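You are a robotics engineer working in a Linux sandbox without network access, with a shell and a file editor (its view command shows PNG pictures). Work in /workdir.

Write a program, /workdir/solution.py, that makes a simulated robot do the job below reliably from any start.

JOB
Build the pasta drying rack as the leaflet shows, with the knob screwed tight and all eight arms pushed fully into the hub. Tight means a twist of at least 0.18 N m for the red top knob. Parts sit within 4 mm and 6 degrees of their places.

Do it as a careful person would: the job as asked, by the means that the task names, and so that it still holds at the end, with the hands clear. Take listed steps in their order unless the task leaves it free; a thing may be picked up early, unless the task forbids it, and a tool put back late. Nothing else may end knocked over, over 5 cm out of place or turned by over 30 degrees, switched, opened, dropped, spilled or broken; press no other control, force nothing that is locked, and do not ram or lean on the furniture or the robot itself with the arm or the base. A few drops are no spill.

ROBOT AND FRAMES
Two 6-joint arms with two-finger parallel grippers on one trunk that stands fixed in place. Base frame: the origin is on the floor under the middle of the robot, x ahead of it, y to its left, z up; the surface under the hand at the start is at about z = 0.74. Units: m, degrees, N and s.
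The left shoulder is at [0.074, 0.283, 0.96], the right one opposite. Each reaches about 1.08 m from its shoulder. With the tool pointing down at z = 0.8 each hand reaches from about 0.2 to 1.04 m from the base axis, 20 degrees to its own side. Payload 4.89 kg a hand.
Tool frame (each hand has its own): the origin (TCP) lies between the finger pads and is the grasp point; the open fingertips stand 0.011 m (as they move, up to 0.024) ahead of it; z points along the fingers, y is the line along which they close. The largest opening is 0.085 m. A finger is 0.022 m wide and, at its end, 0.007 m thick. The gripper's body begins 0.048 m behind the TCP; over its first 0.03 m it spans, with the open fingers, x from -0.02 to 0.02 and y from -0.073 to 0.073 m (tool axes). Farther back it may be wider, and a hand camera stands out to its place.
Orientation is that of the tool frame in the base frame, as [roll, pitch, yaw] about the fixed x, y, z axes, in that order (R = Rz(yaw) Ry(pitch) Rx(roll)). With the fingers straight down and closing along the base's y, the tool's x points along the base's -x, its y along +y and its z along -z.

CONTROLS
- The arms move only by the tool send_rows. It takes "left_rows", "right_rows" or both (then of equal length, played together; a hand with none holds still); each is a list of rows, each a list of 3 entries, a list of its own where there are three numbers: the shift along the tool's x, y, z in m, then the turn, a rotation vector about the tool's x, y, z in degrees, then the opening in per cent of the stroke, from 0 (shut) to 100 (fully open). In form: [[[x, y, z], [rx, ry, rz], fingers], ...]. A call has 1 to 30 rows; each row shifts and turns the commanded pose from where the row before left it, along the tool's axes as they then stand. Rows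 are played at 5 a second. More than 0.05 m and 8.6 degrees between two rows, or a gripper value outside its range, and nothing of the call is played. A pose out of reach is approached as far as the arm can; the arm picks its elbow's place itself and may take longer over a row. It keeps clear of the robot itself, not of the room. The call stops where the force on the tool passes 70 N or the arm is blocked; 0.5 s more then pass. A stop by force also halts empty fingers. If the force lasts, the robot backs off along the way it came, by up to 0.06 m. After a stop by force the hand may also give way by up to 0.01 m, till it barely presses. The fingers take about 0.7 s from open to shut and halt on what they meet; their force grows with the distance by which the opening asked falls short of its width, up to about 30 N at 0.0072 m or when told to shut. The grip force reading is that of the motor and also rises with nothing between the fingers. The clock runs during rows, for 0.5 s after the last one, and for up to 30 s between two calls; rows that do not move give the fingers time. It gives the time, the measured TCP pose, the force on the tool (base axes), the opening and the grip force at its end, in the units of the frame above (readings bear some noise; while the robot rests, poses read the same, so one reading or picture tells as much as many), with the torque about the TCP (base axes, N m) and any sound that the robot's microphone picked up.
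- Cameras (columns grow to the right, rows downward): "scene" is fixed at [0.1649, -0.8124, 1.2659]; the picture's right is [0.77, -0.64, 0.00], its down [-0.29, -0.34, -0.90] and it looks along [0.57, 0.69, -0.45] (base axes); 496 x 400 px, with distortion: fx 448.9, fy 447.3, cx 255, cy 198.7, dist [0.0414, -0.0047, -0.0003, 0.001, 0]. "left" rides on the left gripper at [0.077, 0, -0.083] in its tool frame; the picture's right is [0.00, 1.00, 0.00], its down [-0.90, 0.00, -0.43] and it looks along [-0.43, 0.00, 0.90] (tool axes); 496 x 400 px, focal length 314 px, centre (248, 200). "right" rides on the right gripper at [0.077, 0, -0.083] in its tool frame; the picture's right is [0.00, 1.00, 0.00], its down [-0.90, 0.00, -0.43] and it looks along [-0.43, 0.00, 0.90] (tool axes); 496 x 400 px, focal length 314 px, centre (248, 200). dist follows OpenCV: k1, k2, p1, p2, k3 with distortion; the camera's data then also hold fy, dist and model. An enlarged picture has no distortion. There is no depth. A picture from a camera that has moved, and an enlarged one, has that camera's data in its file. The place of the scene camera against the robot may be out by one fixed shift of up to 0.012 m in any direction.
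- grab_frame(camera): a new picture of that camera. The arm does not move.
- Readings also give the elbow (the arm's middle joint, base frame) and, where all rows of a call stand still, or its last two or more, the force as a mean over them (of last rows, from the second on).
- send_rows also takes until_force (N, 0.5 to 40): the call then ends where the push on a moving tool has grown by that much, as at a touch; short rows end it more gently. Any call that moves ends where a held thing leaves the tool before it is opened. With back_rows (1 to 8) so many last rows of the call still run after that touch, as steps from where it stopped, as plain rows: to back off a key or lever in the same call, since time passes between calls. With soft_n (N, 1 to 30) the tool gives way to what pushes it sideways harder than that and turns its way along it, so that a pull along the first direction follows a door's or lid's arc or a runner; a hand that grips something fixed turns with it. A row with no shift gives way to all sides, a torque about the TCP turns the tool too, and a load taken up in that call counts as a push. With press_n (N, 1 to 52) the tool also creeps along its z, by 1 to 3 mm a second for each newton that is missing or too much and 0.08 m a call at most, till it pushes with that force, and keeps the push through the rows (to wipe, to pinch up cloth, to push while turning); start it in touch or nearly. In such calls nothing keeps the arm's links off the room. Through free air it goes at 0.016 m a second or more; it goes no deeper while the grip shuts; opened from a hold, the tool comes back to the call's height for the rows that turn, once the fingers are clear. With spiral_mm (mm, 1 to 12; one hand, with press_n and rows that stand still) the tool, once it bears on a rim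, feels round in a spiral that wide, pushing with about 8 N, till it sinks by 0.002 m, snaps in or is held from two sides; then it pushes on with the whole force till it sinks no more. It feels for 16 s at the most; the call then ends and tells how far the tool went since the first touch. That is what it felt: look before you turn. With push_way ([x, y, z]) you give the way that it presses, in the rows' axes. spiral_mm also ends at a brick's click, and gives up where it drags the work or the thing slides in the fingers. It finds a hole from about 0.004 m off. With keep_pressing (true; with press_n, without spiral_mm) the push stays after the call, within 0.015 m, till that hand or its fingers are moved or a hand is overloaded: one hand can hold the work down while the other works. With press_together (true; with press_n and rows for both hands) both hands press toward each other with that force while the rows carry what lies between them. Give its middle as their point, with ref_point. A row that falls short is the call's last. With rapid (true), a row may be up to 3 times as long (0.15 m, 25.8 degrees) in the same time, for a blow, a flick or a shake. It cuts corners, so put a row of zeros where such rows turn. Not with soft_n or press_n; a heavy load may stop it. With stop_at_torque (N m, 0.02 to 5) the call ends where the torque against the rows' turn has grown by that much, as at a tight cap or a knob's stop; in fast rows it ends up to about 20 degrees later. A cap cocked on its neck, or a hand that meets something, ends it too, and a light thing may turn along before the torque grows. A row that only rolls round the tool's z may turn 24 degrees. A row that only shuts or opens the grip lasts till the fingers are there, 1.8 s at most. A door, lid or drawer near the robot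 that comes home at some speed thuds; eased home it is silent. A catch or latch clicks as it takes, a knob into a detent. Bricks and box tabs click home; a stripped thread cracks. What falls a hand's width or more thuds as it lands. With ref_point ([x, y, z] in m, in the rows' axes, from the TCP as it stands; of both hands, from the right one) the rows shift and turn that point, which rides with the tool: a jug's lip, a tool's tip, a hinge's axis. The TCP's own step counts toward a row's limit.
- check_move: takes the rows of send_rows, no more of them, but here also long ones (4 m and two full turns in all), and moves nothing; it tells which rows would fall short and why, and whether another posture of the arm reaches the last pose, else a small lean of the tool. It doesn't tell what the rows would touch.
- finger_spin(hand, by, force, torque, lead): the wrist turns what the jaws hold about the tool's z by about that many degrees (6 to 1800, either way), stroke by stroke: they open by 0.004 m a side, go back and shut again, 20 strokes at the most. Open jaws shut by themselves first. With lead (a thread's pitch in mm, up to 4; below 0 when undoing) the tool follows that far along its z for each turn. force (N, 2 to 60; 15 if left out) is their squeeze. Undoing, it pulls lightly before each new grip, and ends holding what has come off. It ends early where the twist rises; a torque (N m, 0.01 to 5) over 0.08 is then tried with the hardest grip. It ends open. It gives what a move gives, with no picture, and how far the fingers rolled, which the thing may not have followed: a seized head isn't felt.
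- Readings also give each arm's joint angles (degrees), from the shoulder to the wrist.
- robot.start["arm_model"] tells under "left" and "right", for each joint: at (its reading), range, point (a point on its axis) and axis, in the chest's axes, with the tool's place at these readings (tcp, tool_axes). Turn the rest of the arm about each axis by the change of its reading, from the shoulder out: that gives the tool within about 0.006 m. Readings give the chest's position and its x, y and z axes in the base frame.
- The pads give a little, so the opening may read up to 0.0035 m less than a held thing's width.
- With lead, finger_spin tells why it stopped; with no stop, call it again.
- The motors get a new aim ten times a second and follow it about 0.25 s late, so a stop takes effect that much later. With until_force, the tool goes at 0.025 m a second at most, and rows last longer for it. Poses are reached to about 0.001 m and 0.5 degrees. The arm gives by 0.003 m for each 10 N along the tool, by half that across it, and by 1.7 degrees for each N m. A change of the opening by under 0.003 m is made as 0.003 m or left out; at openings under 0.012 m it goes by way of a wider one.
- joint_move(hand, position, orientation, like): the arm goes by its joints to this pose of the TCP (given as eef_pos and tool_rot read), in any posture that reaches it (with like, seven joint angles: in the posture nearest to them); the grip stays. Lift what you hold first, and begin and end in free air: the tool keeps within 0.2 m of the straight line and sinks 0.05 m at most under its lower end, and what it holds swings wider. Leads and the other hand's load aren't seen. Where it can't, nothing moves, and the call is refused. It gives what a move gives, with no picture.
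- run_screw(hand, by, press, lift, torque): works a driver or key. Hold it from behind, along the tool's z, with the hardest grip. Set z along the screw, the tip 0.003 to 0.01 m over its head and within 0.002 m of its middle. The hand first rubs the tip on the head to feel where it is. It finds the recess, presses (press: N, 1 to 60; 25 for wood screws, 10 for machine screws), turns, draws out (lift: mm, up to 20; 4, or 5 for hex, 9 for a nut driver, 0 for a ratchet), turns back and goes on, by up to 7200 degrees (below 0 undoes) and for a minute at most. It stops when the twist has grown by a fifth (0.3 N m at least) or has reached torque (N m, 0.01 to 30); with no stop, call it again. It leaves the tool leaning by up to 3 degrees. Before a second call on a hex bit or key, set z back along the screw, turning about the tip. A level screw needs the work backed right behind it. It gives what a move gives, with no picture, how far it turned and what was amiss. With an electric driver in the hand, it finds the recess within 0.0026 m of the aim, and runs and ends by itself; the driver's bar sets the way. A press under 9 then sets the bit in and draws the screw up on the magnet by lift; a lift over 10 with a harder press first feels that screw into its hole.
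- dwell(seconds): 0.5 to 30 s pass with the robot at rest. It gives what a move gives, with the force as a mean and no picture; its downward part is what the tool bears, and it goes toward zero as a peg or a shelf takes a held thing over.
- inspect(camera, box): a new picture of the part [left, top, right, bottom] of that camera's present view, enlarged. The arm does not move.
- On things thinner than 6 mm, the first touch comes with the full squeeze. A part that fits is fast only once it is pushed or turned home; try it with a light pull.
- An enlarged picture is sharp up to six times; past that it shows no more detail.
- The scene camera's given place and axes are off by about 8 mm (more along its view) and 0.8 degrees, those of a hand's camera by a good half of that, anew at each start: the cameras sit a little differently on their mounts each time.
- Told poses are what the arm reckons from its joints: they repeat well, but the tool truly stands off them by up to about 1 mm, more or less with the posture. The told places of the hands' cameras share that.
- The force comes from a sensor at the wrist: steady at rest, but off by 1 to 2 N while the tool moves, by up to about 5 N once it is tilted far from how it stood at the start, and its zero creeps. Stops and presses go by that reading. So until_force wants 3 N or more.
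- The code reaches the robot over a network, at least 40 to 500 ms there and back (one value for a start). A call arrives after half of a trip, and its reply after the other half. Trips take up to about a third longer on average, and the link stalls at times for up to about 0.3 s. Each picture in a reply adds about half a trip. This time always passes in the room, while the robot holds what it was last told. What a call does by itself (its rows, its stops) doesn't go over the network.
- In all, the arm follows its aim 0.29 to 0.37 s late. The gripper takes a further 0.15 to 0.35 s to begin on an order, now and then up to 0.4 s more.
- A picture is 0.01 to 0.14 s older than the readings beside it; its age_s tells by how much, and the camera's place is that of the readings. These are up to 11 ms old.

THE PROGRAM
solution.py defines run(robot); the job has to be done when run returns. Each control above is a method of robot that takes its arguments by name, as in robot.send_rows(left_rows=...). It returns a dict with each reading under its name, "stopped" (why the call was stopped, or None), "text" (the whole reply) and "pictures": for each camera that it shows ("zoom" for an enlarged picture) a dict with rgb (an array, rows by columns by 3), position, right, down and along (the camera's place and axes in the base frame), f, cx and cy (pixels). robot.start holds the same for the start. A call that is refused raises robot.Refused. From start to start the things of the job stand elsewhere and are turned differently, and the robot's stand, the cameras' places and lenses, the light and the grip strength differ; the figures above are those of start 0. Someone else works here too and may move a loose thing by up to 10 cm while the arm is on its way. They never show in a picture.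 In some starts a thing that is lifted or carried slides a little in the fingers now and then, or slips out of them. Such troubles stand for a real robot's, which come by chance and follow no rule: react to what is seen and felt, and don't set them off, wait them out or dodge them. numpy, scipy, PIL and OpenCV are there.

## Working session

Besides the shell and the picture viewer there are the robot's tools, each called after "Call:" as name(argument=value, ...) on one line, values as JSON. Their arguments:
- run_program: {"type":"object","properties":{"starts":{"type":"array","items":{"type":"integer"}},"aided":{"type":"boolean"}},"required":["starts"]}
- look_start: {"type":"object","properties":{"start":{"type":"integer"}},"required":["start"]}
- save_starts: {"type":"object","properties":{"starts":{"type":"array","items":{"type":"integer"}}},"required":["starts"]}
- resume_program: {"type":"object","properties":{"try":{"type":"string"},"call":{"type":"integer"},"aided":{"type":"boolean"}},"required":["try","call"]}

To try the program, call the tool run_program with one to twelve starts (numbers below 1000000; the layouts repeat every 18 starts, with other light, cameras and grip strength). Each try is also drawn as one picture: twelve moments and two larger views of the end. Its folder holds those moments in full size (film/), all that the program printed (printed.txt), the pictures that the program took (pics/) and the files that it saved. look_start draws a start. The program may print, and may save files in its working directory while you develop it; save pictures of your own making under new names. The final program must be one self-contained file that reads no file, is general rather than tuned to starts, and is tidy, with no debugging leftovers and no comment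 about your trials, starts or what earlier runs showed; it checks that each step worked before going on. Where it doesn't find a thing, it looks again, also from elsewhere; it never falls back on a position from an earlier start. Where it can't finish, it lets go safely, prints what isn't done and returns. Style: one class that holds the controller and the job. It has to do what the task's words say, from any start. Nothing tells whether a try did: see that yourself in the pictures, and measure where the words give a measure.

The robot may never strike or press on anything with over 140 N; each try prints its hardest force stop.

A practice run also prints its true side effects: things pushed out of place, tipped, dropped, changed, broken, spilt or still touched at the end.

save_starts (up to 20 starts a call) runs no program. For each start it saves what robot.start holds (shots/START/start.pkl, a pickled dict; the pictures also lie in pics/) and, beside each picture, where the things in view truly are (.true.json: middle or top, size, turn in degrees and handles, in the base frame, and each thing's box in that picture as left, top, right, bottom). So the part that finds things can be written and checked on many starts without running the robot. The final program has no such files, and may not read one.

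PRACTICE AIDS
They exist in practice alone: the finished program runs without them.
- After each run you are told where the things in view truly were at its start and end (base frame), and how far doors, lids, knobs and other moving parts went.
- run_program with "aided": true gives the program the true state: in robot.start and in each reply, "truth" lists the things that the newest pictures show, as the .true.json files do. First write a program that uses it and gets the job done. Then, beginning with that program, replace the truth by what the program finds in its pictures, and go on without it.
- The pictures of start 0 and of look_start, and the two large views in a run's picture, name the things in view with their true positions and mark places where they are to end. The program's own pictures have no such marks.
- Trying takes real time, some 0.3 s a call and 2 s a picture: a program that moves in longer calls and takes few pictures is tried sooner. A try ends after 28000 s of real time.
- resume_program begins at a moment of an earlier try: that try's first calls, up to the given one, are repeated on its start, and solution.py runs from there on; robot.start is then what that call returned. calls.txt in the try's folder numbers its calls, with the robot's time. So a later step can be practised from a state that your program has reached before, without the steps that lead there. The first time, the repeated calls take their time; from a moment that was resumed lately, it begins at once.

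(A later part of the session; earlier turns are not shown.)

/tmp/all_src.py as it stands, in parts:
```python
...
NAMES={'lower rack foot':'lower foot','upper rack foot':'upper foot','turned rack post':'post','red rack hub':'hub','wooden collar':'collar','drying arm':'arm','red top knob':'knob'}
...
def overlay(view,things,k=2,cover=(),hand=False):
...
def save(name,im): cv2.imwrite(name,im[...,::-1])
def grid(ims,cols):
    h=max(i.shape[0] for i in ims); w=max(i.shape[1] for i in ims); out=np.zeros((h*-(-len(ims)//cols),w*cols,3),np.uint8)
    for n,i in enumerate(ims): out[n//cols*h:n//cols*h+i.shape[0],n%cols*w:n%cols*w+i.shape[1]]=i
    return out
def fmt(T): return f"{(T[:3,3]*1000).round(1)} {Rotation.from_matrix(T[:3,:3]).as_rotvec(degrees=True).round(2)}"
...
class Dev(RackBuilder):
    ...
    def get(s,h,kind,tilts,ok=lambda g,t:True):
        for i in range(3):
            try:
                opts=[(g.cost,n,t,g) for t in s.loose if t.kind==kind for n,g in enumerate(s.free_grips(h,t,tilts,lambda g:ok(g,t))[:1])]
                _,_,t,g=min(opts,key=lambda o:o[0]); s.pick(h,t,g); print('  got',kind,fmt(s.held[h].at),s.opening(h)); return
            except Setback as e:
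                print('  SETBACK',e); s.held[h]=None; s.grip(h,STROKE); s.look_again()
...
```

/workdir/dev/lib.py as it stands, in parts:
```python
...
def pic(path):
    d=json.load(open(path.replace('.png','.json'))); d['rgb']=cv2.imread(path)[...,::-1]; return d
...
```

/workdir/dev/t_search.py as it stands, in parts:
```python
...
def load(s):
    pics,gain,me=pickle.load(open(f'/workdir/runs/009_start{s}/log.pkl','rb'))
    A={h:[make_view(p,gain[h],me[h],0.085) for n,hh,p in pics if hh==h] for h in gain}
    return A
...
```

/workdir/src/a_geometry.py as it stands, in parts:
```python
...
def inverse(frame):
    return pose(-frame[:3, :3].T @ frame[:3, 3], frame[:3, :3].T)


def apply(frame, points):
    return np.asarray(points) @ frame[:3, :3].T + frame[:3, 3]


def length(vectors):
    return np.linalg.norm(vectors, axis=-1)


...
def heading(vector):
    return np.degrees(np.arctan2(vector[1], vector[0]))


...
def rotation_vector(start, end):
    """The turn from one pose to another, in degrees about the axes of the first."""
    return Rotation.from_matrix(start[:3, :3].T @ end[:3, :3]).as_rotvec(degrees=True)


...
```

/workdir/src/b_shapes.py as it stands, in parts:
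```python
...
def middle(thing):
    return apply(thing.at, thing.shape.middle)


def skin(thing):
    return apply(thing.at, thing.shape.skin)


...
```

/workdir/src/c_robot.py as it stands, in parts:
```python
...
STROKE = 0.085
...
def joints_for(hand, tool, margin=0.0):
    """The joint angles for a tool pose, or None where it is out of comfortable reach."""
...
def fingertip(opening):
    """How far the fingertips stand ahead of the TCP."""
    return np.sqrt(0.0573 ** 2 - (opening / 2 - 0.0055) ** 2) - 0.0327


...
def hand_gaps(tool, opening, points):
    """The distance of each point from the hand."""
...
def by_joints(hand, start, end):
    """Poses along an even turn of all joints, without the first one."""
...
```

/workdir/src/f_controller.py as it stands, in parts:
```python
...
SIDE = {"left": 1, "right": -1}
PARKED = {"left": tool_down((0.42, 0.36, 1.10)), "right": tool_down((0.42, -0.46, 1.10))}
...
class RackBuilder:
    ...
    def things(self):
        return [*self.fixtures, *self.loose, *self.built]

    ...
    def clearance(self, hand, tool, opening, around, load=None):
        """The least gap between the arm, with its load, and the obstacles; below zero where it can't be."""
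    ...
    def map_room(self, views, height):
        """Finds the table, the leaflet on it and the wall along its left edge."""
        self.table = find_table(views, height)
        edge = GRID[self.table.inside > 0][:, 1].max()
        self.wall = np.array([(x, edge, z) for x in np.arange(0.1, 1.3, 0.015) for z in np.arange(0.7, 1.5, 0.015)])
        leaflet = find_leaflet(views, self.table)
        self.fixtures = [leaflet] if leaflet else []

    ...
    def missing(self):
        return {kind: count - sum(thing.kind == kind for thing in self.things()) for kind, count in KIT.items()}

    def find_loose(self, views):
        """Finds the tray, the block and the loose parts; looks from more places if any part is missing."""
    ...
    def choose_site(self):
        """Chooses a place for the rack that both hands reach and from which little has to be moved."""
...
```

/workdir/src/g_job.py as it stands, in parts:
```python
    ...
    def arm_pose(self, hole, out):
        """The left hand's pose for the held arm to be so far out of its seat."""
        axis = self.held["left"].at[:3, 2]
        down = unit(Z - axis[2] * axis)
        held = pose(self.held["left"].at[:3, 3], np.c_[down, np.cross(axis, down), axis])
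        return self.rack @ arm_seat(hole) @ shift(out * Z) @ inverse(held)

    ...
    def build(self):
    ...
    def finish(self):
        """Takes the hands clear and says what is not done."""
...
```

```bash
cd /workdir; cat src/g_*.py
```

```text
    # ------------------------------------------------------------ keeping track of the rack

    def fitted(self, kind):
        return [thing for thing in self.built if thing.kind == kind]

    def add(self, kind, seat, hole=None):
        """Enters a part as being on the rack; it counts as home once it has been seen there."""
        thing = part(kind, self.rack @ seat)
        thing.seat, thing.offset, thing.hole, thing.home = seat, pose(), hole, False
        self.built.append(thing)
        return thing

    def place_rack(self, at):
        self.rack = shift(at[:3, 3]) @ turn(Z, heading(at[:3, 0]))
        for thing in self.built:
            thing.at = self.rack @ thing.seat @ thing.offset

    def measure(self, base, views, other=None, slack=None, hand="right"):
        """Measures the rack by one of its parts, and another part in the same views; says whether they were seen."""
        pivot = shift(middle(base))
        movable = [(base, freedom(pivot, (3, 3, 1), (0.05, 0.05, 2)))] + ([(other, slack)] if other else [])
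        locate(movable, views, without(self.things(), base, other), [view for view in views if view.hand != hand])
        for view in views:
            self.note("measure", view, *[thing for thing, _ in movable])
        found, seen = other.at if other else None, all(thing.match > 0.45 and thing.seen > 20 for thing, _ in movable)
        self.place_rack(base.at @ inverse(base.seat @ base.offset) if seen else self.rack)
        if other:
            other.at = found
        return seen

    def judge(self, thing):
        """Takes over the measured pose of a part on the rack, and tells from it whether the part is home."""
        thing.offset = inverse(self.rack @ thing.seat) @ thing.at
        along = apply(thing.offset, thing.shape.middle)[2] - thing.shape.middle[2]
        thing.home = along < 0.0025 and angle(thing.offset[:3, 2], Z) < 4
        self.note("judge", None, thing, along)
        if thing.home:
            thing.at, thing.offset = self.rack @ thing.seat, pose()

    def play(self, thing):
        """The freedom of a part that is on the rack, but may not be home."""
        return freedom(thing.at, (1.5, 1.5, 4), (1.5, 1.5, 0.01 if thing.kind in ("arm", "collar", "knob") else 1.5))

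    def find_rack(self, views):
        """Finds the rack afresh: where it stood, or else wherever a foot is to be seen."""
        body = joined([(thing.kind, thing.seat) for thing in self.built if thing.home])
        readings = []
        for at in chain([self.rack], foot_places(views, self.table)):
            readings.append(Record(kind="rack", shape=body, at=at))
            locate([(readings[-1], freedom(at, (6, 6, 1), (0.05, 0.05, 4)))], views, self.fixtures)
            if readings[0].match > 0.6:
                break
        best = max(readings, key=lambda each: each.match)
        self.note("rack", views[-1], best)
        if best.match < 0.4:
            raise Setback("the rack is not to be seen")
        self.place_rack(best.at)

    def find_on_rack(self, views):
        """Looks whether a part that is not known to be home has stayed on the rack."""
        self.built = [thing for thing in self.built if thing.home]
        kind = next((kind for kind in SEATS if not self.fitted(kind)), "arm")
        places = [(arm_seat(hole), hole) for hole in self.free_holes()] if kind == "arm" else [(self.seat(kind), None)]
        for seat, hole in places:
            readings = [part(kind, self.rack @ seat @ shift(height * Z))
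                        for height in np.arange(0, STACK[kind].entry if kind in STACK else HOLE_DEPTH, 0.007)]
            for each in readings:
                locate([(each, self.play(each))], views, [*self.fixtures, *self.built])
            best = max(readings, key=lambda each: each.match)
            self.note("on_rack", views[-1], best)
            if best.match > 0.65 and best.seen > 30:
                thing = self.add(kind, seat, hole)
                thing.at = best.at
                self.judge(thing)

    def look_again(self):
        """Finds the rack and all the loose parts afresh."""
        if len(self.built) < 2:
            self.built = []
        views = [view for hand in ("right", "left") for view in self.overview(hand)]
        if self.built:
            self.find_rack(views)
            top = max(skin(thing)[:, 2].max() for thing in self.built)
            close = self.watch("left", np.r_[self.rack[:2, 3], top - 0.03], 0.3, -25, (-100, -10))
            views += close
            self.find_rack(views)
            self.find_on_rack(views)
        self.find_loose(views)

    # ------------------------------------------------------------ the feet, the post and what goes on it

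    def seat(self, kind):
        """Where a part is to be put; the knob first rests on the start of its thread."""
        return shift(THREAD_LENGTH * Z) @ SEATS[kind] if kind == "knob" and not self.tight else SEATS[kind]

    def lay_foot(self):
        thing, options = self.choose("lower foot")
        self.park("left")
        self.pick(thing, options)
        yaw = heading(thing.at[:3, 0])
        site = shift(self.rack[:3, 3])
        foot = self.put_down("right", [site @ turn(Z, yaw + more) for more in (0, 40, -40, 90, -90)])
        self.move("right", shift(0.04 * Z) @ self.aim["right"])
        foot.at = site @ turn(Z, heading(foot.at[:3, 0]))
        if not self.confirm("right", foot) or length(foot.at[:3, 3] - site[:3, 3]) > 0.015:
            raise Setback("the lower foot does not lie in its place")
        self.loose = without(self.loose, foot)
        self.place_rack(foot.at)
        self.add("lower foot", pose()).home = True

    def in_hand(self, hand, tool):
        """The held part in the base frame, and the freedom that it has between the pads."""
        held = self.held[hand]
        long = held.kind in ("arm", "post") and abs(held.at[2, 2]) < 0.9
        x = unit(held.at[:3, 2] * (1, 0, 1)) if long else X
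        pivot = tool @ pose((0, 0, 0.018), np.c_[x, Y, np.cross(x, Y)])
        roll = 10 if long and held.kind == "post" else 0.01 if long else 1
        return part(held.kind, tool @ held.at), freedom(pivot, (5, 1, 3), (roll, 4, 1))

    def line_up(self, step, seat):
        """Measures the held part against the rack from the side and from above, and moves it over its seat."""
        hand, held = "right", self.held["right"]
        for _ in range(3):
            spot = apply(self.rack @ seat, (0.5 * step.entry + 0.01) * Z)
            zoom = spot + cuboid((-55,) * 3, (55,) * 3)
            seated = self.rack @ seat @ inverse(held.at)
            swept = [self.arm_and_load(hand, seated), arm_points(hand, seated @ shift(-0.08 * Z), STROKE)]
            views = self.watch("left", spot, 0.21, step.watch, (-10, -100), zoom, swept)
            views.append(self.look(hand, zoom))
            self.check_hold(hand)
            thing, slack = self.in_hand(hand, views[-1].tool)
            if not self.measure(self.fitted(step.onto)[0], views, thing, slack):
                raise Setback(f"the {held.kind} or the {step.onto} is not where it should be")
            held.at = inverse(views[-1].tool) @ thing.at
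            goal = shift((step.entry + 0.006) * Z) @ self.rack @ seat @ inverse(held.at)
            if length((goal - self.aim[hand])[:2, 3]) < 0.005 and length(rotation_vector(goal, self.aim[hand])) < 6:
                self.move(hand, goal, step=0.01)
                return zoom
            self.move(hand, shift(0.012 * Z) @ goal, step=0.01)
        raise Setback(f"the {held.kind} does not stay still in the fingers")

    def lower_onto(self, hand, seat):
        """Lowers the held part to its seat, easing it past edges that catch; says whether it got there."""
        goal = self.rack @ seat @ inverse(self.held[hand].at)
        self.move(hand, shift(-0.004 * Z) @ goal, step=0.002, until_force=6)
        for force in (10, 14, 18, None):
            self.note("lowered", None, self.tool(hand)[2, 3] - goal[2, 3])
            if self.tool(hand)[2, 3] - goal[2, 3] < 0.0022:
                return True
            if force:
                start, phases = self.aim[hand], np.linspace(0, 2 * np.pi, 17)[1:]
                wiggle = [about(self.rack[:3, 3], turn(Z, force / 5 * np.sin(phase)))
                          @ shift(0.0007 * np.sin(2 * phase), 0.0007 * np.sin(3 * phase), 0) @ start for phase in phases]
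                self.send(hand, wiggle, press_n=force, push_way=(-start[2, :3]).tolist())
        return False

    def stack(self, kind):
        """Sets a part onto the rack, or again if it is there but not home."""
        hand, step = "right", STACK[kind]
        if self.fitted(kind):
            thing = self.fitted(kind)[0]
            options = self.free_grips(hand, thing, [0], self.obstacles(without(self.things(), thing)))
            if not options:
                raise Setback(f"the {kind} is not home and can't be taken again")
        else:
            thing, options = self.choose(kind)
        self.park("left")
        self.pick(thing, options)

        def over(seat):
            return shift((step.entry + 0.018) * Z) @ self.rack @ seat @ inverse(self.held[hand].at)

        seats = [self.seat(kind) @ turn(Z, roll) for roll in range(0, 360, step.symmetry)]
        seats = [seat for seat in seats if joints_for(hand, shift(-(step.entry + 0.02) * Z) @ over(seat), 6) is not None]
        seats.sort(key=lambda seat: angle((over(seat) @ MOUNT)[:3, 2] * (1, 1, 0), turn(Z, 75)[:3, 0]))
        seat = seats[self.travel(hand, [over(seat) for seat in seats])]
        for _ in range(3):
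            zoom = self.line_up(step, seat)
            if self.lower_onto(hand, seat):
                break
            self.move(hand, over(seat), step=0.01)
        else:
            raise Setback(f"the {kind} does not go home")
        self.let_go(hand, spare=0.02, back=0.08)
        thing = self.add(kind, seat)
        views = [self.look("left", zoom), self.look(hand, zoom)]
        if not self.measure(self.fitted(step.onto)[0], views, thing, self.play(thing)):
            raise Setback(f"the {kind} is not to be seen on the rack")
        self.judge(thing)
        if not thing.home:
            raise Setback(f"the {kind} is not home")

    def brace_foot(self, reserved):
        """The left hand takes hold of the end of a foot."""
        around = self.obstacles(self.things(), self.arm_and_load("right", self.aim["right"]), reserved)
        options = [grip for kind in FEET for foot in self.fitted(kind) for grip in self.free_grips(
            "left", foot, (-20, 20, 35), around, lambda foot, grip: length(grip.point - middle(foot)) > 0.07)]
        options.sort(key=lambda grip: grip.cost)
        self.asked["left"] = 0.06
        grip = options[self.travel("left", [grip.tool @ shift(-0.07 * Z) for grip in options], reserved)]
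        self.bracing["left"] = True
        self.move("left", grip.tool @ shift(-0.03 * Z))
        stopped = self.move("left", grip.tool, until_force=6)
        if not stopped:
            self.grip("left", 0)
        if stopped or abs(self.opening("left") - grip.width) > 0.004:
            raise Setback("the foot is not between the fingers")

    def tighten(self):
        """Screws the knob down while the left hand holds the rack, and tries its twist."""
        hand, knob = "right", self.fitted("knob")[0]
        tool = tool_down(apply(knob.at, 0.029 * Z), 60)
        self.asked[hand] = 0.05
        self.travel(hand, [shift(0.05 * Z) @ tool])
        if not self.measure(self.fitted("hub")[0], [self.look(hand, skin(self.fitted("hub")[0]))]):
            raise Setback("the hub is not where it should be")
        tool = tool_down(apply(knob.at, 0.029 * Z), 60)
        self.brace_foot(apply(tool, np.vstack([ring(radius, -z, 48) for radius in (75, 105) for z in (50, 80, 120)])))
        self.bracing[hand] = True
        self.move(hand, tool, until_force=6)
        for _ in range(5):
            self.reply = self.robot.finger_spin(hand=hand, by=1800, force=15, torque=KNOB_TWIST, lead=THREAD_PITCH_MM)
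            self.aim[hand] = self.tool(hand)
            if self.reply["stopped"]:
                break
        self.grip(hand, 0)
        start = self.aim[hand]
        firm = self.send(hand, [start @ turn(Z, 0.5 * row) for row in range(1, 31)], stop_at_torque=PROOF_TWIST)
        self.release(hand)
        self.release("left")
        knob.seat, knob.offset = SEATS["knob"], pose()
        self.place_rack(self.rack)
        views = self.watch("left", middle(knob), 0.21, -60, [-100], middle(knob) + cuboid((-45,) * 3, (45,) * 3))
        if views and self.measure(self.fitted("hub")[0], views, knob, self.play(knob), hand="left"):
            self.tight = firm and apply(inverse(self.rack @ knob.seat), middle(knob))[2] - knob.shape.middle[2] < 0.002
            self.note("knob", None, firm, apply(inverse(self.rack @ knob.seat), middle(knob)) - knob.shape.middle)
        self.place_rack(self.rack)
        if not self.tight:
            raise Setback("the knob is not tight")

    # ------------------------------------------------------------ the arms

    def free_holes(self):
        return [hole for hole in range(8) if all(thing.hole != hole for thing in self.built)]

    def turn_to_go(self, hole):
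        """How far the rack has to be turned, clockwise, for a hole to face the left hand."""
        return (heading((self.rack @ arm_seat(hole))[:3, 2]) - FACING + 10) % 360 - 10

    def hub_grip(self, rack, turned):
        """The right hand's pose on the top of two flats of the hub, so far short of the end of a turn."""
        top = apply(rack @ SEATS["hub"], (HUB_HEIGHT - 0.0065) * Z)
        return tool_down(top, FACING + turned, HOLD_TILT) @ shift(-fingertip(2 * HUB_RADIUS) * Z)

    def turn_rack(self, degrees):
        """Takes the hub afresh, turns the rack clockwise, which can't undo the knob, and keeps hold."""
        hand = "right"
        if self.opening(hand) < 2 * HUB_RADIUS + 0.008:
            self.grip(hand, 0.08)
            self.send(hand, [shift(0.008 * Z) @ self.hub_grip(self.pivot, back) for back in np.linspace(0, degrees, 7)])
        self.bracing[hand] = True
        if self.move(hand, self.hub_grip(self.pivot, degrees), until_force=6):
            raise Setback("the fingers do not go over the hub")
        self.grip(hand, 0)
        if abs(self.opening(hand) - 2 * HUB_RADIUS) > 0.004:
            raise Setback("the hub is not between the fingers")
        self.send(hand, [self.hub_grip(self.pivot, back) for back in np.linspace(degrees, 0, 9)[1:]])
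        self.place_rack(self.rack @ turn(Z, -degrees))

    def present(self, hole):
        """Turns the rack until a hole faces the left hand; the right hand then holds the hub."""
        if not self.bracing["right"]:
            hub = self.fitted("hub")[0]
            self.asked["right"] = 0.08
            self.travel("right", [shift(0.07 * Z) @ self.hub_grip(self.rack, (self.turn_to_go(hole) + 10) % 45 - 10)])
            if not self.measure(hub, [self.look("right", skin(hub))]):
                raise Setback("the hub is not where it should be")
            self.pivot, first = self.rack, (self.turn_to_go(hole) + 10) % 45 - 10
            self.move("right", shift(0.025 * Z) @ self.hub_grip(self.pivot, first))
            self.turn_rack(first)
        for _ in range(round(self.turn_to_go(hole) / 45)):
            self.turn_rack(45)

    def view_hub(self, hole, arm=None):
        """Measures the held hub with the left camera, and an arm that is in it."""
        hub, seat = self.fitted("hub")[0], self.rack @ arm_seat(hole)
        self.asked["left"] = STROKE
        self.travel("left", [tool_down(apply(seat, out * Z) + 0.095 * Z, FACING - 180, ARM_TILT) for out in (0.09, 0.11)])
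        view = self.look("left", np.vstack([skin(thing) for thing in (hub, arm) if thing]))
        if not self.measure(hub, [view], arm, arm and self.play(arm), hand="left"):
            raise Setback("the arm is not to be seen in the hub" if arm else "the hub is not where it should be")

    def arm_pose(self, hole, out):
        """The left hand's pose for the held arm to be so far out of its seat."""
        axis = self.held["left"].at[:3, 2]
        down = unit(Z - axis[2] * axis)
        held = pose(self.held["left"].at[:3, 3], np.c_[down, np.cross(axis, down), axis])
        return self.rack @ arm_seat(hole) @ shift(out * Z) @ inverse(held)

    def offer_arm(self, hole):
        """Brings the held arm in front of a hole, and measures how it lies in the fingers."""
        hand, held = "left", self.held["left"]
        self.travel(hand, [self.arm_pose(hole, HOLE_DEPTH + 0.035)])
        for _ in range(3):
            view = self.look(hand)
            self.check_hold(hand)
            thing, slack = self.in_hand(hand, view.tool)
            locate([(thing, slack)], [view], self.things())
            self.note("offer", view, thing)
            if thing.match < 0.5:
                break
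            before, held.at = held.at, inverse(view.tool) @ thing.at
            if length(before[:3, 3] - held.at[:3, 3]) < 0.004:
                self.move(hand, self.arm_pose(hole, HOLE_DEPTH + 0.005), step=0.012)
                return
            self.move(hand, self.arm_pose(hole, HOLE_DEPTH + 0.035), step=0.012)
        raise Setback("the arm does not lie well in the fingers")

    def push_arm(self, hole):
        """Pushes the held arm into the hub until it stops; says whether that is at the bottom of the hole."""
        hand, outward = "left", (self.rack @ arm_seat(hole))[:3, 2]
        seated, holding = self.arm_pose(hole, 0), self.tool("right")
        for force in (14, 6, 6):
            self.move(hand, self.arm_pose(hole, -0.022), step=0.0015, until_force=force)
            given = (holding - self.tool("right"))[:3, 3] @ outward
            left_over = (self.tool(hand) - seated)[:3, 3] @ outward + given
            self.note("pushed", None, left_over, given, self.reply["left_wrist_force"])
            if left_over < 0.004:
                self.move(hand, shift(given * outward) @ self.aim[hand], step=0.003)
                return True
        self.move(hand, self.arm_pose(hole, HOLE_DEPTH + 0.035), step=0.005)
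        return False

    def fit_arm(self):
        """Pushes the next arm into the hub, or one again that is not home."""
        hand = "left"
        proud = [arm for arm in self.fitted("arm") if not arm.home]
        if not proud:
            thing, options = self.choose("arm")
        hole = min([arm.hole for arm in proud] or self.free_holes(), key=self.turn_to_go)
        if not self.bracing["right"]:
            self.park(hand)
            self.present(hole)
            self.view_hub(hole)
        if proud:
            self.present(hole)
            thing = next(arm for arm in proud if arm.hole == hole)
            around = self.obstacles(without(self.things(), thing), self.arm_and_load("right", self.aim["right"]))
            options = self.free_grips(hand, thing, [ARM_TILT], around, fit_for_work)
            if not options:
                raise Setback("an arm is not home and can't be taken again")
            self.take(thing, options)
        else:
            self.pick(thing, options)
            self.present(hole)
            self.offer_arm(hole)
        if not self.push_arm(hole):
            raise Setback("the arm does not go into the hub")
        self.let_go(hand, back=0.04)
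        arm = self.add("arm", arm_seat(hole), hole)
        self.view_hub(hole, arm)
        self.judge(arm)
        if not arm.home:
            raise Setback("the arm is not fully in the hub")

    # ------------------------------------------------------------ the whole job

    def to_do(self):
        """The steps that are left, in the order of the leaflet, as (words, method, arguments)."""
        home = [thing.kind for thing in self.built if thing.home]
        steps = [] if "lower foot" in home else [("lay down the lower foot", self.lay_foot, ())]
        steps += [(f"fit the {kind}", self.stack, (kind,)) for kind in STACK if kind not in home]
        steps += [] if self.tight else [("tighten the knob", self.tighten, ())]
        return steps + [(f"push in arm {number + 1}", self.fit_arm, ()) for number in range(home.count("arm"), 8)]

    def free_hands(self):
        """Puts back what the hands hold and lets go of the rack."""
        for hand in SIDE:
            held = self.held[hand]
            if held and self.opening(hand) > 0.004:
                self.put_down(hand, [held.origin])
            elif held:
                self.held[hand] = None
                self.move(hand, self.aim[hand] @ shift(-0.03 * Z))
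        for hand in SIDE:
            self.release(hand)

    def build(self):
        troubled = False
        while self.to_do() and self.setbacks < PATIENCE:
            try:
                if troubled:
                    self.free_hands()
                if self.rack is None:
                    self.take_stock()
                elif troubled:
                    self.look_again()
                troubled = False
                for _, step, arguments in self.to_do()[:1]:
                    self.clear_site()
                    step(*arguments)
                    self.setbacks = 0
                    self.note("done", None, _)
            except (Setback, self.robot.Refused) as trouble:
                print(f"Setback: {trouble}.")
                troubled, self.setbacks = True, self.setbacks + 1

    def finish(self):
        """Takes the hands clear and says what is not done."""
        for action in (self.free_hands, lambda: self.park("left"), lambda: self.park("right")):
            try:
                action()
            except (Setback, self.robot.Refused) as trouble:
                print(f"Setback: {trouble}.")
        undone = [words for words, _, _ in self.to_do()]
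        print("Not done: " + ", ".join(undone) + "." if undone else "The rack is built.")


def run(robot):
    builder = RackBuilder(robot)
    try:
        builder.build()
    finally:
        builder.finish()
```

```bash
cd /workdir; cat dev/harness.py dev/tools.py dev/lib.py dev/t_search.py; ls shots shots/0 shots/0/pics 2>/dev/null
```

```text
class Tap:
    """Counts calls and keeps pictures (development only)."""
    def __init__(s,robot,n=0,verbose=False): s._r=robot; s.start=robot.start; s.Refused=robot.Refused; s.n=n; s.pics=[]; s.verbose=verbose; s.truth=robot.start.get('truth')
    def __getattr__(s,name):
        f=getattr(s._r,name)
        def call(**k):
            r=f(**k); s.n+=1
            if r.get('truth'): s.truth=r['truth']
            if name in('grab_frame','inspect'):
                s.pics.append((s.n,k['camera'],r['pictures']['zoom' if name=='inspect' else k['camera']]))
            elif s.verbose and (r.get('stopped') or set(k)-{'left_rows','right_rows'}):
                print(f'[{s.n}]',name,{a:b for a,b in k.items() if not a.endswith('_rows')},brief(r))
            return r
        return call
def brief(r):
    t=[l for l in r['text'].split('\n') if l.strip() and not l.startswith(('left_','right_','chest','time_s','left joints','right joints'))]
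    return f"t={r.get('time_s')} "+' | '.join(t)[:400]
class Dev(RackBuilder):
    shots=0
    def note(s,name,view,*things):
        s.shots+=1
        print(f'  [{s.robot.n}] {name}',' '.join(f'{t.kind}:{t.match:.2f}/{t.seen}' for t in things if hasattr(t,'match')))
        save(f'v{s.robot.n:03d}_{s.shots%10}{name}.jpg',overlay(view,things,2,cover=[t for t in s.things() if not any(length(middle(t)-middle(u))<0.01 for u in things)]))
    def checkpoint(s,name):
        d={k:v for k,v in s.__dict__.items() if k not in('robot',)}
        pickle.dump((s.robot.n,d),open(f'/workdir/ck/{name}.pkl' if False else f'ck_{name}.pkl','wb')); print('CHECKPOINT',name,'call',s.robot.n,'t',s.reply['time_s'])
    @classmethod
    def restore(cls,robot,path):
        n,d=pickle.load(open(path,'rb')); s=cls.__new__(cls); s.__dict__.update(d); s.robot=Tap(robot,n,True); return s
    def one(s,kind): return next(t for t in s.loose if t.kind==kind)
    def state(s,h,tag=''):
        r=s.reply; print(f'  [{s.robot.n}] {tag} {h} pos',(np.array(r[h+'_eef_pos'])*1000).round(1),'aim',(s.aim[h][:3,3]*1000).round(1),'F',r[h+'_wrist_force'],'T',r[h+'_torque'],'open',r[h+'_opening'],r['stopped'] or '')
    def steps(s,h,way,total,step,limit):
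        a=s.aim[h]; p0=None; out=[]
        for d in np.arange(step,total+1e-6,step):
            s.send(h,[shift(np.asarray(way)*d)@a]*3); r=s.reply
            f=np.array(r.get(h+'_mean force',r[h+'_wrist_force'])); p=(np.array(r[h+'_eef_pos'])-a[:3,3])@way
            snd=[l for l in r['text'].split('\n') if 'sound' in l or 'click' in l or 'heard' in l]
            out.append(f"{d*1000:.0f}:{p*1000:.1f}:{-f@way:.0f}/{length(f-(f@way)*np.asarray(way)):.0f}"+(str(snd) if snd else ''))
            if -f@way>limit or r['stopped']: break
        print('  steps aim:pos:F/side',' '.join(out))
    def get(s,h,kind,tilts,ok=lambda g,t:True):
        for i in range(3):
            try:
                opts=[(g.cost,n,t,g) for t in s.loose if t.kind==kind for n,g in enumerate(s.free_grips(h,t,tilts,lambda g:ok(g,t))[:1])]
                _,_,t,g=min(opts,key=lambda o:o[0]); s.pick(h,t,g); print('  got',kind,fmt(s.held[h].at),s.opening(h)); return
            except Setback as e:
                print('  SETBACK',e); s.held[h]=None; s.grip(h,STROKE); s.look_again()
    def around(s,spot,tilt,yaws,half=0.04,dist=0.2):
        vs=[]; box=spot+np.array(list(product((-half,half),repeat=3)))
        for y in yaws:
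            if s.reach('left',[looking_at(spot,dist,y+d,tilt+e) for e in (0,12,25) for d in (0,-12,12)]): vs.append(s.look('left',box))
            else: print('  no view',y)
        return vs
    def set_rack(s,placed,at): s.placed=placed; s.built=[Record(kind='rack',shape=joined(placed),at=at)]; return s.built[0]
def dv(t): return (np.sqrt(np.diag(t.doubt))*[1e3,1e3,1e3,57,57,57]).round(2)
# ---- development helpers (never part of the final program)
import pickle
NAMES={'lower rack foot':'lower foot','upper rack foot':'upper foot','turned rack post':'post','red rack hub':'hub','wooden collar':'collar','drying arm':'arm','red top knob':'knob'}
def from_truth(truth):
    out=[]
    for t in truth:
        k=NAMES.get(t['name'])
        if not k: continue
        c=np.array(t['centre'],float); y=t['yaw']
        if k=='upper foot': R=turn(Z,y+90); m=0.014
        elif k=='post': R=turn(Z,y)@turn(Y,90); m=0.1126
        elif k=='arm': R=turn(Z,y)@turn(Y,90); m=0.07
        else: R=turn(Z,y); m=SHAPES[k].middle[2]
        out.append(part(k,shift(c)@R@shift(0,0,-m)))
    return out
def overlay(view,things,k=2,cover=(),hand=False):
    im=cv2.resize(view.rgb.clip(0,255).astype(np.uint8),None,fx=k,fy=k,interpolation=cv2.INTER_CUBIC)
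    for t in things:
        P,N,red=outline(t,view,[o for o in list(things)+list(cover) if o is not t])
        for u in project(view,apply(t.at,P))*k-.5: cv2.circle(im,(int(round(u[0])),int(round(u[1]))),1,(0,255,255),-1)
    if hand:
        for c in view.cover:
            for s in c.shape.solids[:6]:
                h=cv2.convexHull((project(view,apply(c.at,s.corners))*k).astype(np.int32)); cv2.polylines(im,[h],True,(255,255,0),1)
    return im
def save(name,im): cv2.imwrite(name,im[...,::-1])
def grid(ims,cols):
    h=max(i.shape[0] for i in ims); w=max(i.shape[1] for i in ims); out=np.zeros((h*-(-len(ims)//cols),w*cols,3),np.uint8)
    for n,i in enumerate(ims): out[n//cols*h:n//cols*h+i.shape[0],n%cols*w:n%cols*w+i.shape[1]]=i
    return out
def fmt(T): return f"{(T[:3,3]*1000).round(1)} {Rotation.from_matrix(T[:3,:3]).as_rotvec(degrees=True).round(2)}"
np.set_printoptions(suppress=True,linewidth=200)
import glob
open('/tmp/all_src.py','w').write(''.join(open(f).read() for f in sorted(glob.glob('/workdir/src/*.py'))+['/workdir/dev/tools.py','/workdir/dev/harness.py']))
exec(compile(open('/tmp/all_src.py').read(),'/tmp/all_src.py','exec'),globals())
def offline(path):
    return Dev.restore(Record(start={},Refused=Exception),path)
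import json
def pic(path):
    d=json.load(open(path.replace('.png','.json'))); d['rgb']=cv2.imread(path)[...,::-1]; return d
def view_of(b,path,hand,opening=0.085):
    v=make_view(pic(path),b.gain[hand],b.mount_error[hand],opening); v.hand=hand; return v
import sys,time,glob; sys.path.insert(0,'/workdir/dev')
from lib import *
def truths(s):
    d=sorted(glob.glob(f'/workdir/runs/00[67]_start{s%18}'))[0]; T={}
    for l in pickle.load(open(d+'/log.pkl','rb')):
        for q in l[4]:
            if not any(k[0]==q['name'] and length(np.subtract(k[1],q['centre']))<0.004 for k in T): T[q['name'],tuple(q['centre'])]=q
    return list(T.values())
def load(s):
    pics,gain,me=pickle.load(open(f'/workdir/runs/009_start{s}/log.pkl','rb'))
    A={h:[make_view(p,gain[h],me[h],0.085) for n,hh,p in pics if hh==h] for h in gain}
    return A
if __name__=='__main__':
  ims=[]
  for s in map(int,sys.argv[1:]):
    A=load(s); V=A['left'][:2]+A['right'][:2]; t=time.time()
    table=find_table(V,0.74); leaf=find_leaflet(V,table)
    F=search(V,table,dict.fromkeys(RESTS,1)|{'arm':8},[leaf])
    out=[]; E=[]
    for q in truths(s):
        k=NAMES.get(q['name'])
        if not k:
            c=apply(leaf.at,[0.0965,0,0]); out.append(f"leaf {((c-q['centre'])[:2]*1000).round()} {heading(leaf.at[:3,0]):.0f}/{q['yaw']}"); continue
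        c=[(length(middle(f)[:2]-q['centre'][:2]),f) for f in F if f.kind.split()[-1]==k.split()[-1]]
        e,f=min(c,key=lambda a:a[0]) if c else (9,None)
        if e>0.010: out.append(f'MISS {k} {q["centre"]}')
        elif f.kind!=k: out.append('swap')
        elif k!='post': E.append(middle(f)-q['centre'])
    print(s,f'{time.time()-t:.1f}s',len(F),(abs(np.array(E)).max(0)*1000).round(1),out,' '.join(f'{f.kind[0]}{f.match:.2f}/{f.score:.1f}' for f in F if (f.match<0.8 or f.score<0.3) and f.kind in KIT),[round(float(f.notch_up),2) for f in F if f.kind in FEET])
    im=np.zeros(GRID.shape[:2]+(3,),np.float32); best=np.full(GRID.shape[:2],9.)
    for v in V:
        o=from_above(v,0.75); c=abs(GRID[...,1]-v.at[1,3])+9*(~o.any(2)); m=c<best; im[m]=o[m]; best[m]=c[m]
    im=im.clip(0,255).astype(np.uint8); im[abs(table.inside)<0.004]=(255,0,255)
    for f in F+[leaf]:
        for so in f.shape.solids:
            h=cv2.convexHull(np.array(cells(apply(f.at,so.corners)))[::-1].T.astype(np.int32).copy()); cv2.polylines(im,[h],True,(0,255,255) if f.kind!='upper foot' else (0,0,255),1)
    im=im[::-1,::-1][50:310,30:-20].copy(); cv2.putText(im,str(s),(5,25),0,0.9,(255,255,0),2); ims.append(im)
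  save('m.png',grid(ims,3))
shots:
0
1
10
11
12
13
14
15
16
17
2
3
4
5
6
7
8
9

shots/0:
pics
start.pkl

shots/0/pics:
000_left.json
000_left.png
000_left.true.json
000_right.json
000_right.png
000_right.true.json
000_scene.json
000_scene.png
000_scene.true.json
```

```bash
cd /workdir; cat > dev/harness.py <<'EOF'
import time, traceback
LOG=[None]
def log(*a):
    if LOG[0] is None: LOG[0]=open('log.txt','a')
    print(*a,file=LOG[0],flush=True)
class Tap:
    """Counts and logs calls (development only)."""
    def __init__(s,robot,n=0): s._r=robot; s.start=robot.start; s.Refused=robot.Refused; s.n=n; s.truth=robot.start.get('truth'); s.t=robot.start.get('time_s',0)
    def __getattr__(s,name):
        f=getattr(s._r,name)
        def call(**k):
            r=f(**k); s.n+=1; s.t=r.get('time_s',s.t)
            if r.get('truth'): s.truth=r['truth']
            if name not in('grab_frame','inspect'):
                h='left' if 'left_rows' in k or k.get('hand')=='left' else 'right'
                extra={a:b for a,b in k.items() if not a.endswith('_rows') and a!='push_way'}
                log(f"    [{s.n}] t={s.t} {h[0].upper()}{len(k.get(h+'_rows',[]))}",(np.array(r[h+'_eef_pos'])*1000).round().astype(int),'F',np.round(r[h+'_wrist_force']).astype(int),f"o={r[h+'_opening']*1000:.1f}",extra or '',brief(r))
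            return r
        return call
def brief(r):
    t=[l for l in r['text'].split('\n') if l.strip() and not l.startswith(('left_','right_','chest','time_s','left joints','right joints'))]
    return ' | '.join(t)[:300]
def off_truth(thing,truth):
    c=[(length(middle(thing)-q['centre']),q) for q in truth or [] if NAMES.get(q['name'],'').split()[-1:]==thing.kind.split()[-1:]]
    if not c: return ''
    q=min(c,key=lambda a:a[0])[1]; m=apply(thing.at,0.1126*Z) if thing.kind=='post' else middle(thing)
    return ' err'+str(((m-q['centre'])*1000).round(1))
class Dev(RackBuilder):
    shots=0; saving=True; stop_after=None; steps_done=0
    def note(s,name,view,*things):
        s.shots+=1
        parts=[t for t in things if hasattr(t,'shape')]
        log(f'  [{s.robot.n}] {name}',getattr(view,'hand',''),' '.join((f"{t.kind}:{getattr(t,'match',0):.2f}/{getattr(t,'seen',0)}"+(off_truth(t,s.robot.truth) if name!='stock' else '')) if hasattr(t,'shape') else str(np.round(np.array(t)*(1000 if np.abs(t).max()<0.2 else 1),1)) if isinstance(t,(float,np.ndarray,list)) else str(t) for t in things))
        if view is not None and s.saving:
            save(f'v{s.robot.n:03d}_{s.shots%10}{name}.jpg',overlay(view,parts,2,cover=[t for t in s.things() if not any(length(middle(t)-middle(u))<0.01 for u in parts)]))
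        if name=='done':
            s.steps_done+=1; s.checkpoint(str(s.robot.n))
            if s.stop_after and s.stop_after in things[0]: raise KeyboardInterrupt
    def take_stock(s):
        super().take_stock(); s.checkpoint('stock'); log('  site',s.rack[:3,3].round(3),'table',s.table.height,s.missing())
        if s.stop_after=='stock': raise KeyboardInterrupt
    def put_aside(s,thing,tried=()):
        log('  aside',thing.kind,middle(thing).round(3)); super().put_aside(thing,tried)
    def free_hands(s):
        log('  FREE HANDS'); super().free_hands()
    def checkpoint(s,name):
        d={k:v for k,v in s.__dict__.items() if k not in('robot',)}
        pickle.dump((s.robot.n,d),open(f'ck_{name}.pkl','wb')); log('CHECKPOINT',name,'call',s.robot.n,'t',s.reply['time_s'])
    @classmethod
    def restore(cls,robot,path):
        n,d=pickle.load(open(path,'rb')); s=cls.__new__(cls); s.__dict__.update(d); s.robot=Tap(robot,n); s.stop_after=None; return s
    def go(s,stop_after=None):
        s.stop_after=stop_after
        try: s.build()
        except KeyboardInterrupt: print('stopped after',stop_after,'t',s.robot.t); return
        except Exception: print(traceback.format_exc()[-900:]); log(traceback.format_exc()); return
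        s.finish(); print('t',s.robot.t,'calls',s.robot.n)
_print=print
def print(*a,**k):
    _print(*a,**k)
    if 'file' not in k: log('PRINT',*a)
def dv(t): return (np.sqrt(np.diag(t.doubt))*[1e3,1e3,1e3,57,57,57]).round(2)
EOF
cat > dev/mock.py <<'EOF'
"""Planning test without physics or vision."""
import sys,time,glob,os; sys.path.insert(0,'/workdir/dev')
from lib import *
class Fake:
    Refused=KeyError; n=0; t=0; truth=None
    def __init__(s,b): s.b=b
    def finger_spin(s,**k):
        s.t+=60; s.b.reply['stopped']='twist'; return s.b.reply
class Mock(Dev):
    saving=False
    def tool(s,h): return s.aim[h]
    def opening(s,h): return s.open[h]
    def send(s,h,poses,**o):
        last=s.aim[h]; s.robot.n+=1; s.robot.t+=0.2*len(poses)+1.2
        for p in poses:
            assert length(p[:3,3]-last[:3,3])<=0.05 and length(rotation_vector(last,p))<=8.6,('long row',length(p[:3,3]-last[:3,3]),length(rotation_vector(last,p)))
            if joints_for(h,p,-4) is None: log('   !! out of reach',h,fmt(p))
            last=p
        if 'until_force' in o and h=='left' and s.held[h] and s.bracing['right'] and o['until_force']==14: last=s.arm_pose(s.hole,0)
        s.aim[h]=last
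        if s.asked[h]>0: s.open[h]=s.asked[h]
        elif s.open[h]>0 and len(poses)==1 and not s.held[h]:
            P=apply(inverse(last),np.vstack([skin(t) for t in s.things()]))
            m=(abs(P[:,0])<0.011)&(abs(P[:,1])<s.open[h]/2+1e-4)&(P[:,2]<fingertip(s.open[h])+0.002)&(P[:,2]>-0.02)
            s.open[h]=np.ptp(P[m,1]) if m.any() else 0
        return 'stop_at_torque' in o
    def push_arm(s,hole): s.hole=hole; return super().push_arm(hole)
    def look(s,h,points=None):
        s.robot.t+=0.6; return Record(tool=s.aim[h],hand=h)
    def watch(s,h,spot,d,tilt,yaws,*a,**k):
        v=super().watch(h,spot,d,tilt,yaws,*a,**k)
        if len(v)<len(yaws): print('   watch',tilt,yaws,len(v))
        return v
    def confirm(s,*a,**k): return True
    def checkpoint(s,n): pass
    def look_again(s): pass
    def put_aside(s,thing,tried=()):
        s.moved.append(thing.kind+'*'*len(tried)); super().put_aside(thing,tried)
def fake_locate(movable,*a,**k):
    for t,_ in movable: t.match,t.seen=1,100
import lib; lib.locate=fake_locate
def state_from_009(n):
    import t_search
    A=t_search.load(n); V=A['left'][:2]+A['right'][:2]
    b=Mock.__new__(Mock); b.built=[]; b.loose=[]; b.setbacks=0; b.robot=Fake(b); b.note=lambda *a:None
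    b.map_room(V,0.74); b.find_loose(V); del b.note
    b.aim=dict(PARKED); b.asked=dict.fromkeys(SIDE,STROKE); b.held=dict.fromkeys(SIDE); b.bracing=dict.fromkeys(SIDE,False); b.tight=False; b.pivot=None
    d=dict(b.__dict__); del d['robot']; return d
if __name__=='__main__':
    os.makedirs('/tmp/mock',exist_ok=True); os.chdir('/tmp/mock')
    for n in sys.argv[1:]:
        p=f'/workdir/states/{n}.pkl'
        if not os.path.exists(p): pickle.dump((0,state_from_009(int(n))),open(p,'wb'))
        b=Mock.__new__(Mock); b.__dict__.update(pickle.load(open(p,'rb'))[1]); b.robot=Fake(b); b.stop_after=None
        b.reply={'time_s':0,'left_wrist_force':[0,0,0],'stopped':None}; b.open=dict(b.asked); b.moved=[]
        LOG[0]=open(f'/tmp/mock/{n}.txt','w'); t=time.time(); b.choose_site()
        print('==',n,b.rack[:2,3].round(2),end=' '); b.go(); print('   moved',b.moved,f'cpu {time.time()-t:.0f}')
EOF
mkdir -p states; python3 dev/mock.py 0 2>&1 | tail -30
```

```text
== 0 [ 0.71 -0.11] Setback: there is no free way to the arm.
Setback: there is no free way to the arm.
Setback: there is no free way to the arm.
Setback: there is no free way to the arm.
Setback: there is no free way to the arm.
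Setback: there is no free way to the arm.
Not done: lay down the lower foot, fit the upper foot, fit the post, fit the hub, fit the collar, fit the knob, tighten the knob, push in arm 1, push in arm 2, push in arm 3, push in arm 4, push in arm 5, push in arm 6, push in arm 7, push in arm 8.
t 49.199999999999996 calls 21
   moved ['post', 'knob', 'arm', 'arm', 'arm', 'arm', 'arm', 'arm'] cpu 19
```

```bash
cd /workdir; cat > /tmp/d1.py <<'EOF'
import sys; sys.path.insert(0,'/workdir/dev')
from mock import *
import mock
orig=Mock.route
def route(s,hand,goal,around):
    r=orig(s,hand,goal,around)
    if r is None:
        op=max(s.asked[hand],s.opening(hand))
        print('no route',hand,fmt(s.aim[hand]),joints_for(hand,s.aim[hand],-2),'->',fmt(goal),joints_for(hand,goal,-2),s.clearance(hand,s.aim[hand],op,around),s.clearance(hand,goal,op,around),op)
    return r
Mock.route=route
os.chdir('/tmp/mock')
n=sys.argv[1]
b=Mock.__new__(Mock); b.__dict__.update(pickle.load(open(f'/workdir/states/{n}.pkl','rb'))[1]); b.robot=Fake(b); b.stop_after=None
b.reply={'time_s':0,'left_wrist_force':[0,0,0],'stopped':None}; b.open=dict(b.asked); b.moved=[]
import lib; lib.PATIENCE=1
LOG[0]=open(f'/tmp/mock/{n}.txt','w'); b.choose_site()
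for t in b.things(): print(t.kind,middle(t).round(3),round(heading(t.at[:3,2 if t.kind in('arm','post') else 0])))
b.go()
EOF
python3 /tmp/d1.py 0 | cut -c1-400; cat /tmp/mock/0.txt | head
```

```text
leaflet [1.004 0.014 0.74 ] -5
tray [0.731 0.251 0.748] 90
block [ 0.852 -0.389  0.755] 1
post [ 0.905 -0.202  0.756] 72
upper foot [ 0.748 -0.509  0.754] 175
lower foot [ 0.763 -0.024  0.753] 88
hub [ 0.579 -0.216  0.753] 86
knob [ 0.752 -0.212  0.754] 0
arm [0.771 0.431 0.746] -23
arm [ 0.665 -0.076  0.745] -127
arm [0.891 0.016 0.745] -143
arm [0.578 0.08  0.747] -52
arm [0.66  0.331 0.757] -179
arm [0.724 0.363 0.761] 180
arm [0.724 0.234 0.761] 180
arm [0.724 0.138 0.76 ] -180
collar [ 0.688 -0.308  0.746] 0
no route left [ 420.  360. 1100.] [  0. 180.   0.] [-12.07811187 -20.99108205 113.15412893  92.16304688  90.         -12.07811187] -> [830.4 406.5 871.7] [ -31.55 -157.94   -5.34] [ -6.13064148  56.08037032  43.86471256  82.94048125  99.10581189 -27.3611437 ] 0.041296809314696065 0.01250189403189253 0.085
Setback: there is no free way to the arm.
Not done: lay down the lower foot, fit the upper foot, fit the post, fit the hub, fit the collar, fit the knob, tighten the knob, push in arm 1, push in arm 2, push in arm 3, push in arm 4, push in arm 5, push in arm 6, push in arm 7, push in arm 8.
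t 49.199999999999996 calls 21
PRINT leaflet [1.004 0.014 0.74 ] -5
PRINT tray [0.731 0.251 0.748] 90
PRINT block [ 0.852 -0.389  0.755] 1
PRINT post [ 0.905 -0.202  0.756] 72
PRINT upper foot [ 0.748 -0.509  0.754] 175
PRINT lower foot [ 0.763 -0.024  0.753] 88
PRINT hub [ 0.579 -0.216  0.753] 86
PRINT knob [ 0.752 -0.212  0.754] 0
PRINT arm [0.771 0.431 0.746] -23
PRINT arm [ 0.665 -0.076  0.745] -127
```

```bash
cd /workdir; cat > /tmp/d2.py <<'EOF'
import sys; sys.path.insert(0,'/workdir/dev')
from mock import *
orig=Mock.route
def route(s,hand,goal,around):
    r=orig(s,hand,goal,around)
    if r is None:
        op=max(s.asked[hand],s.opening(hand))
        print(s.wall[0])
        for p in by_joints(hand,joints_for(hand,s.aim[hand],-2),joints_for(hand,goal,-2)):
            print(p[:3,3].round(3),round(s.clearance(hand,p,op,around),4), (hand_gaps(p,op,s.wall)).min().round(3))
    return r
Mock.route=route
os.chdir('/tmp/mock')
n=sys.argv[1]
b=Mock.__new__(Mock); b.__dict__.update(pickle.load(open(f'/workdir/states/{n}.pkl','rb'))[1]); b.robot=Fake(b); b.stop_after=None
b.reply={'time_s':0,'left_wrist_force':[0,0,0],'stopped':None}; b.open=dict(b.asked); b.moved=[]
import lib; lib.PATIENCE=1
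LOG[0]=open(f'/tmp/mock/{n}.txt','w'); b.choose_site()
b.go()
EOF
python3 /tmp/d2.py 0 | cut -c1-200
```

```text
[0.1   0.574 0.7  ]
[0.454 0.367 1.107] 0.0352 0.135
[0.49  0.374 1.11 ] 0.0288 0.128
[0.526 0.381 1.109] 0.0231 0.121
[0.562 0.387 1.104] 0.0184 0.115
[0.599 0.392 1.094] 0.0139 0.11
[0.635 0.397 1.079] 0.0106 0.106
[0.669 0.4   1.061] 0.0083 0.102
[0.702 0.403 1.038] 0.0071 0.1
[0.733 0.406 1.012] 0.0059 0.098
[0.762 0.407 0.981] 0.0062 0.097
[0.788 0.408 0.948] 0.0079 0.097
[0.811 0.407 0.911] 0.0098 0.098
[0.83  0.406 0.872] 0.0125 0.1
Setback: there is no free way to the arm.
Not done: lay down the lower foot, fit the upper foot, fit the post, fit the hub, fit the collar, fit the knob, tighten the knob, push in arm 1, push in arm 2, push in arm 3, push in arm 4, push in ar
t 49.199999999999996 calls 21
```

View /workdir/start0/pics/000_scene.png

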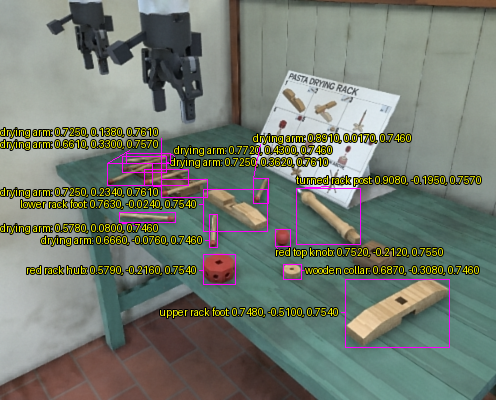

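```bash
cd /workdir; cat > /tmp/w.py <<'EOF'
import sys; sys.path.insert(0,'/workdir/dev')
from lib import *
ims=[]
for n in (0,2,4,7,12,16):
    d=pic(f'/workdir/shots/{n}/pics/000_scene.png')
    R=np.c_[d['right'],d['down'],d['along']]; K=np.array([[d['f'],0,d['cx']],[0,d.get('fy',d['f']),d['cy']],[0,0,1]])
    xs,ys=np.meshgrid(np.arange(1.3,0.0,-0.003),np.arange(1.0,0.1,-0.003),indexing='ij')
    row=[]
    for z in (0,0.74):
        P=(np.dstack([xs,ys,np.full(xs.shape,z)])-d['position'])@R
        u=cv2.projectPoints(P.reshape(-1,3),np.zeros(3),np.zeros(3),K,np.array(d.get('dist',[0]*5),float))[0].reshape(xs.shape+(2,)).astype(np.float32)
        im=cv2.remap(np.ascontiguousarray(d['rgb']),u[...,0],u[...,1],cv2.INTER_LINEAR)
        for y in (0.5,0.6,0.7): im[::3,int(round((1.0-y)/0.003))]=(255,255,0)
        row.append(im)
    ims.append(np.hstack(row))
save('m.png',grid(ims,3))
EOF
python3 /tmp/w.py
```

```text
(no output)
```

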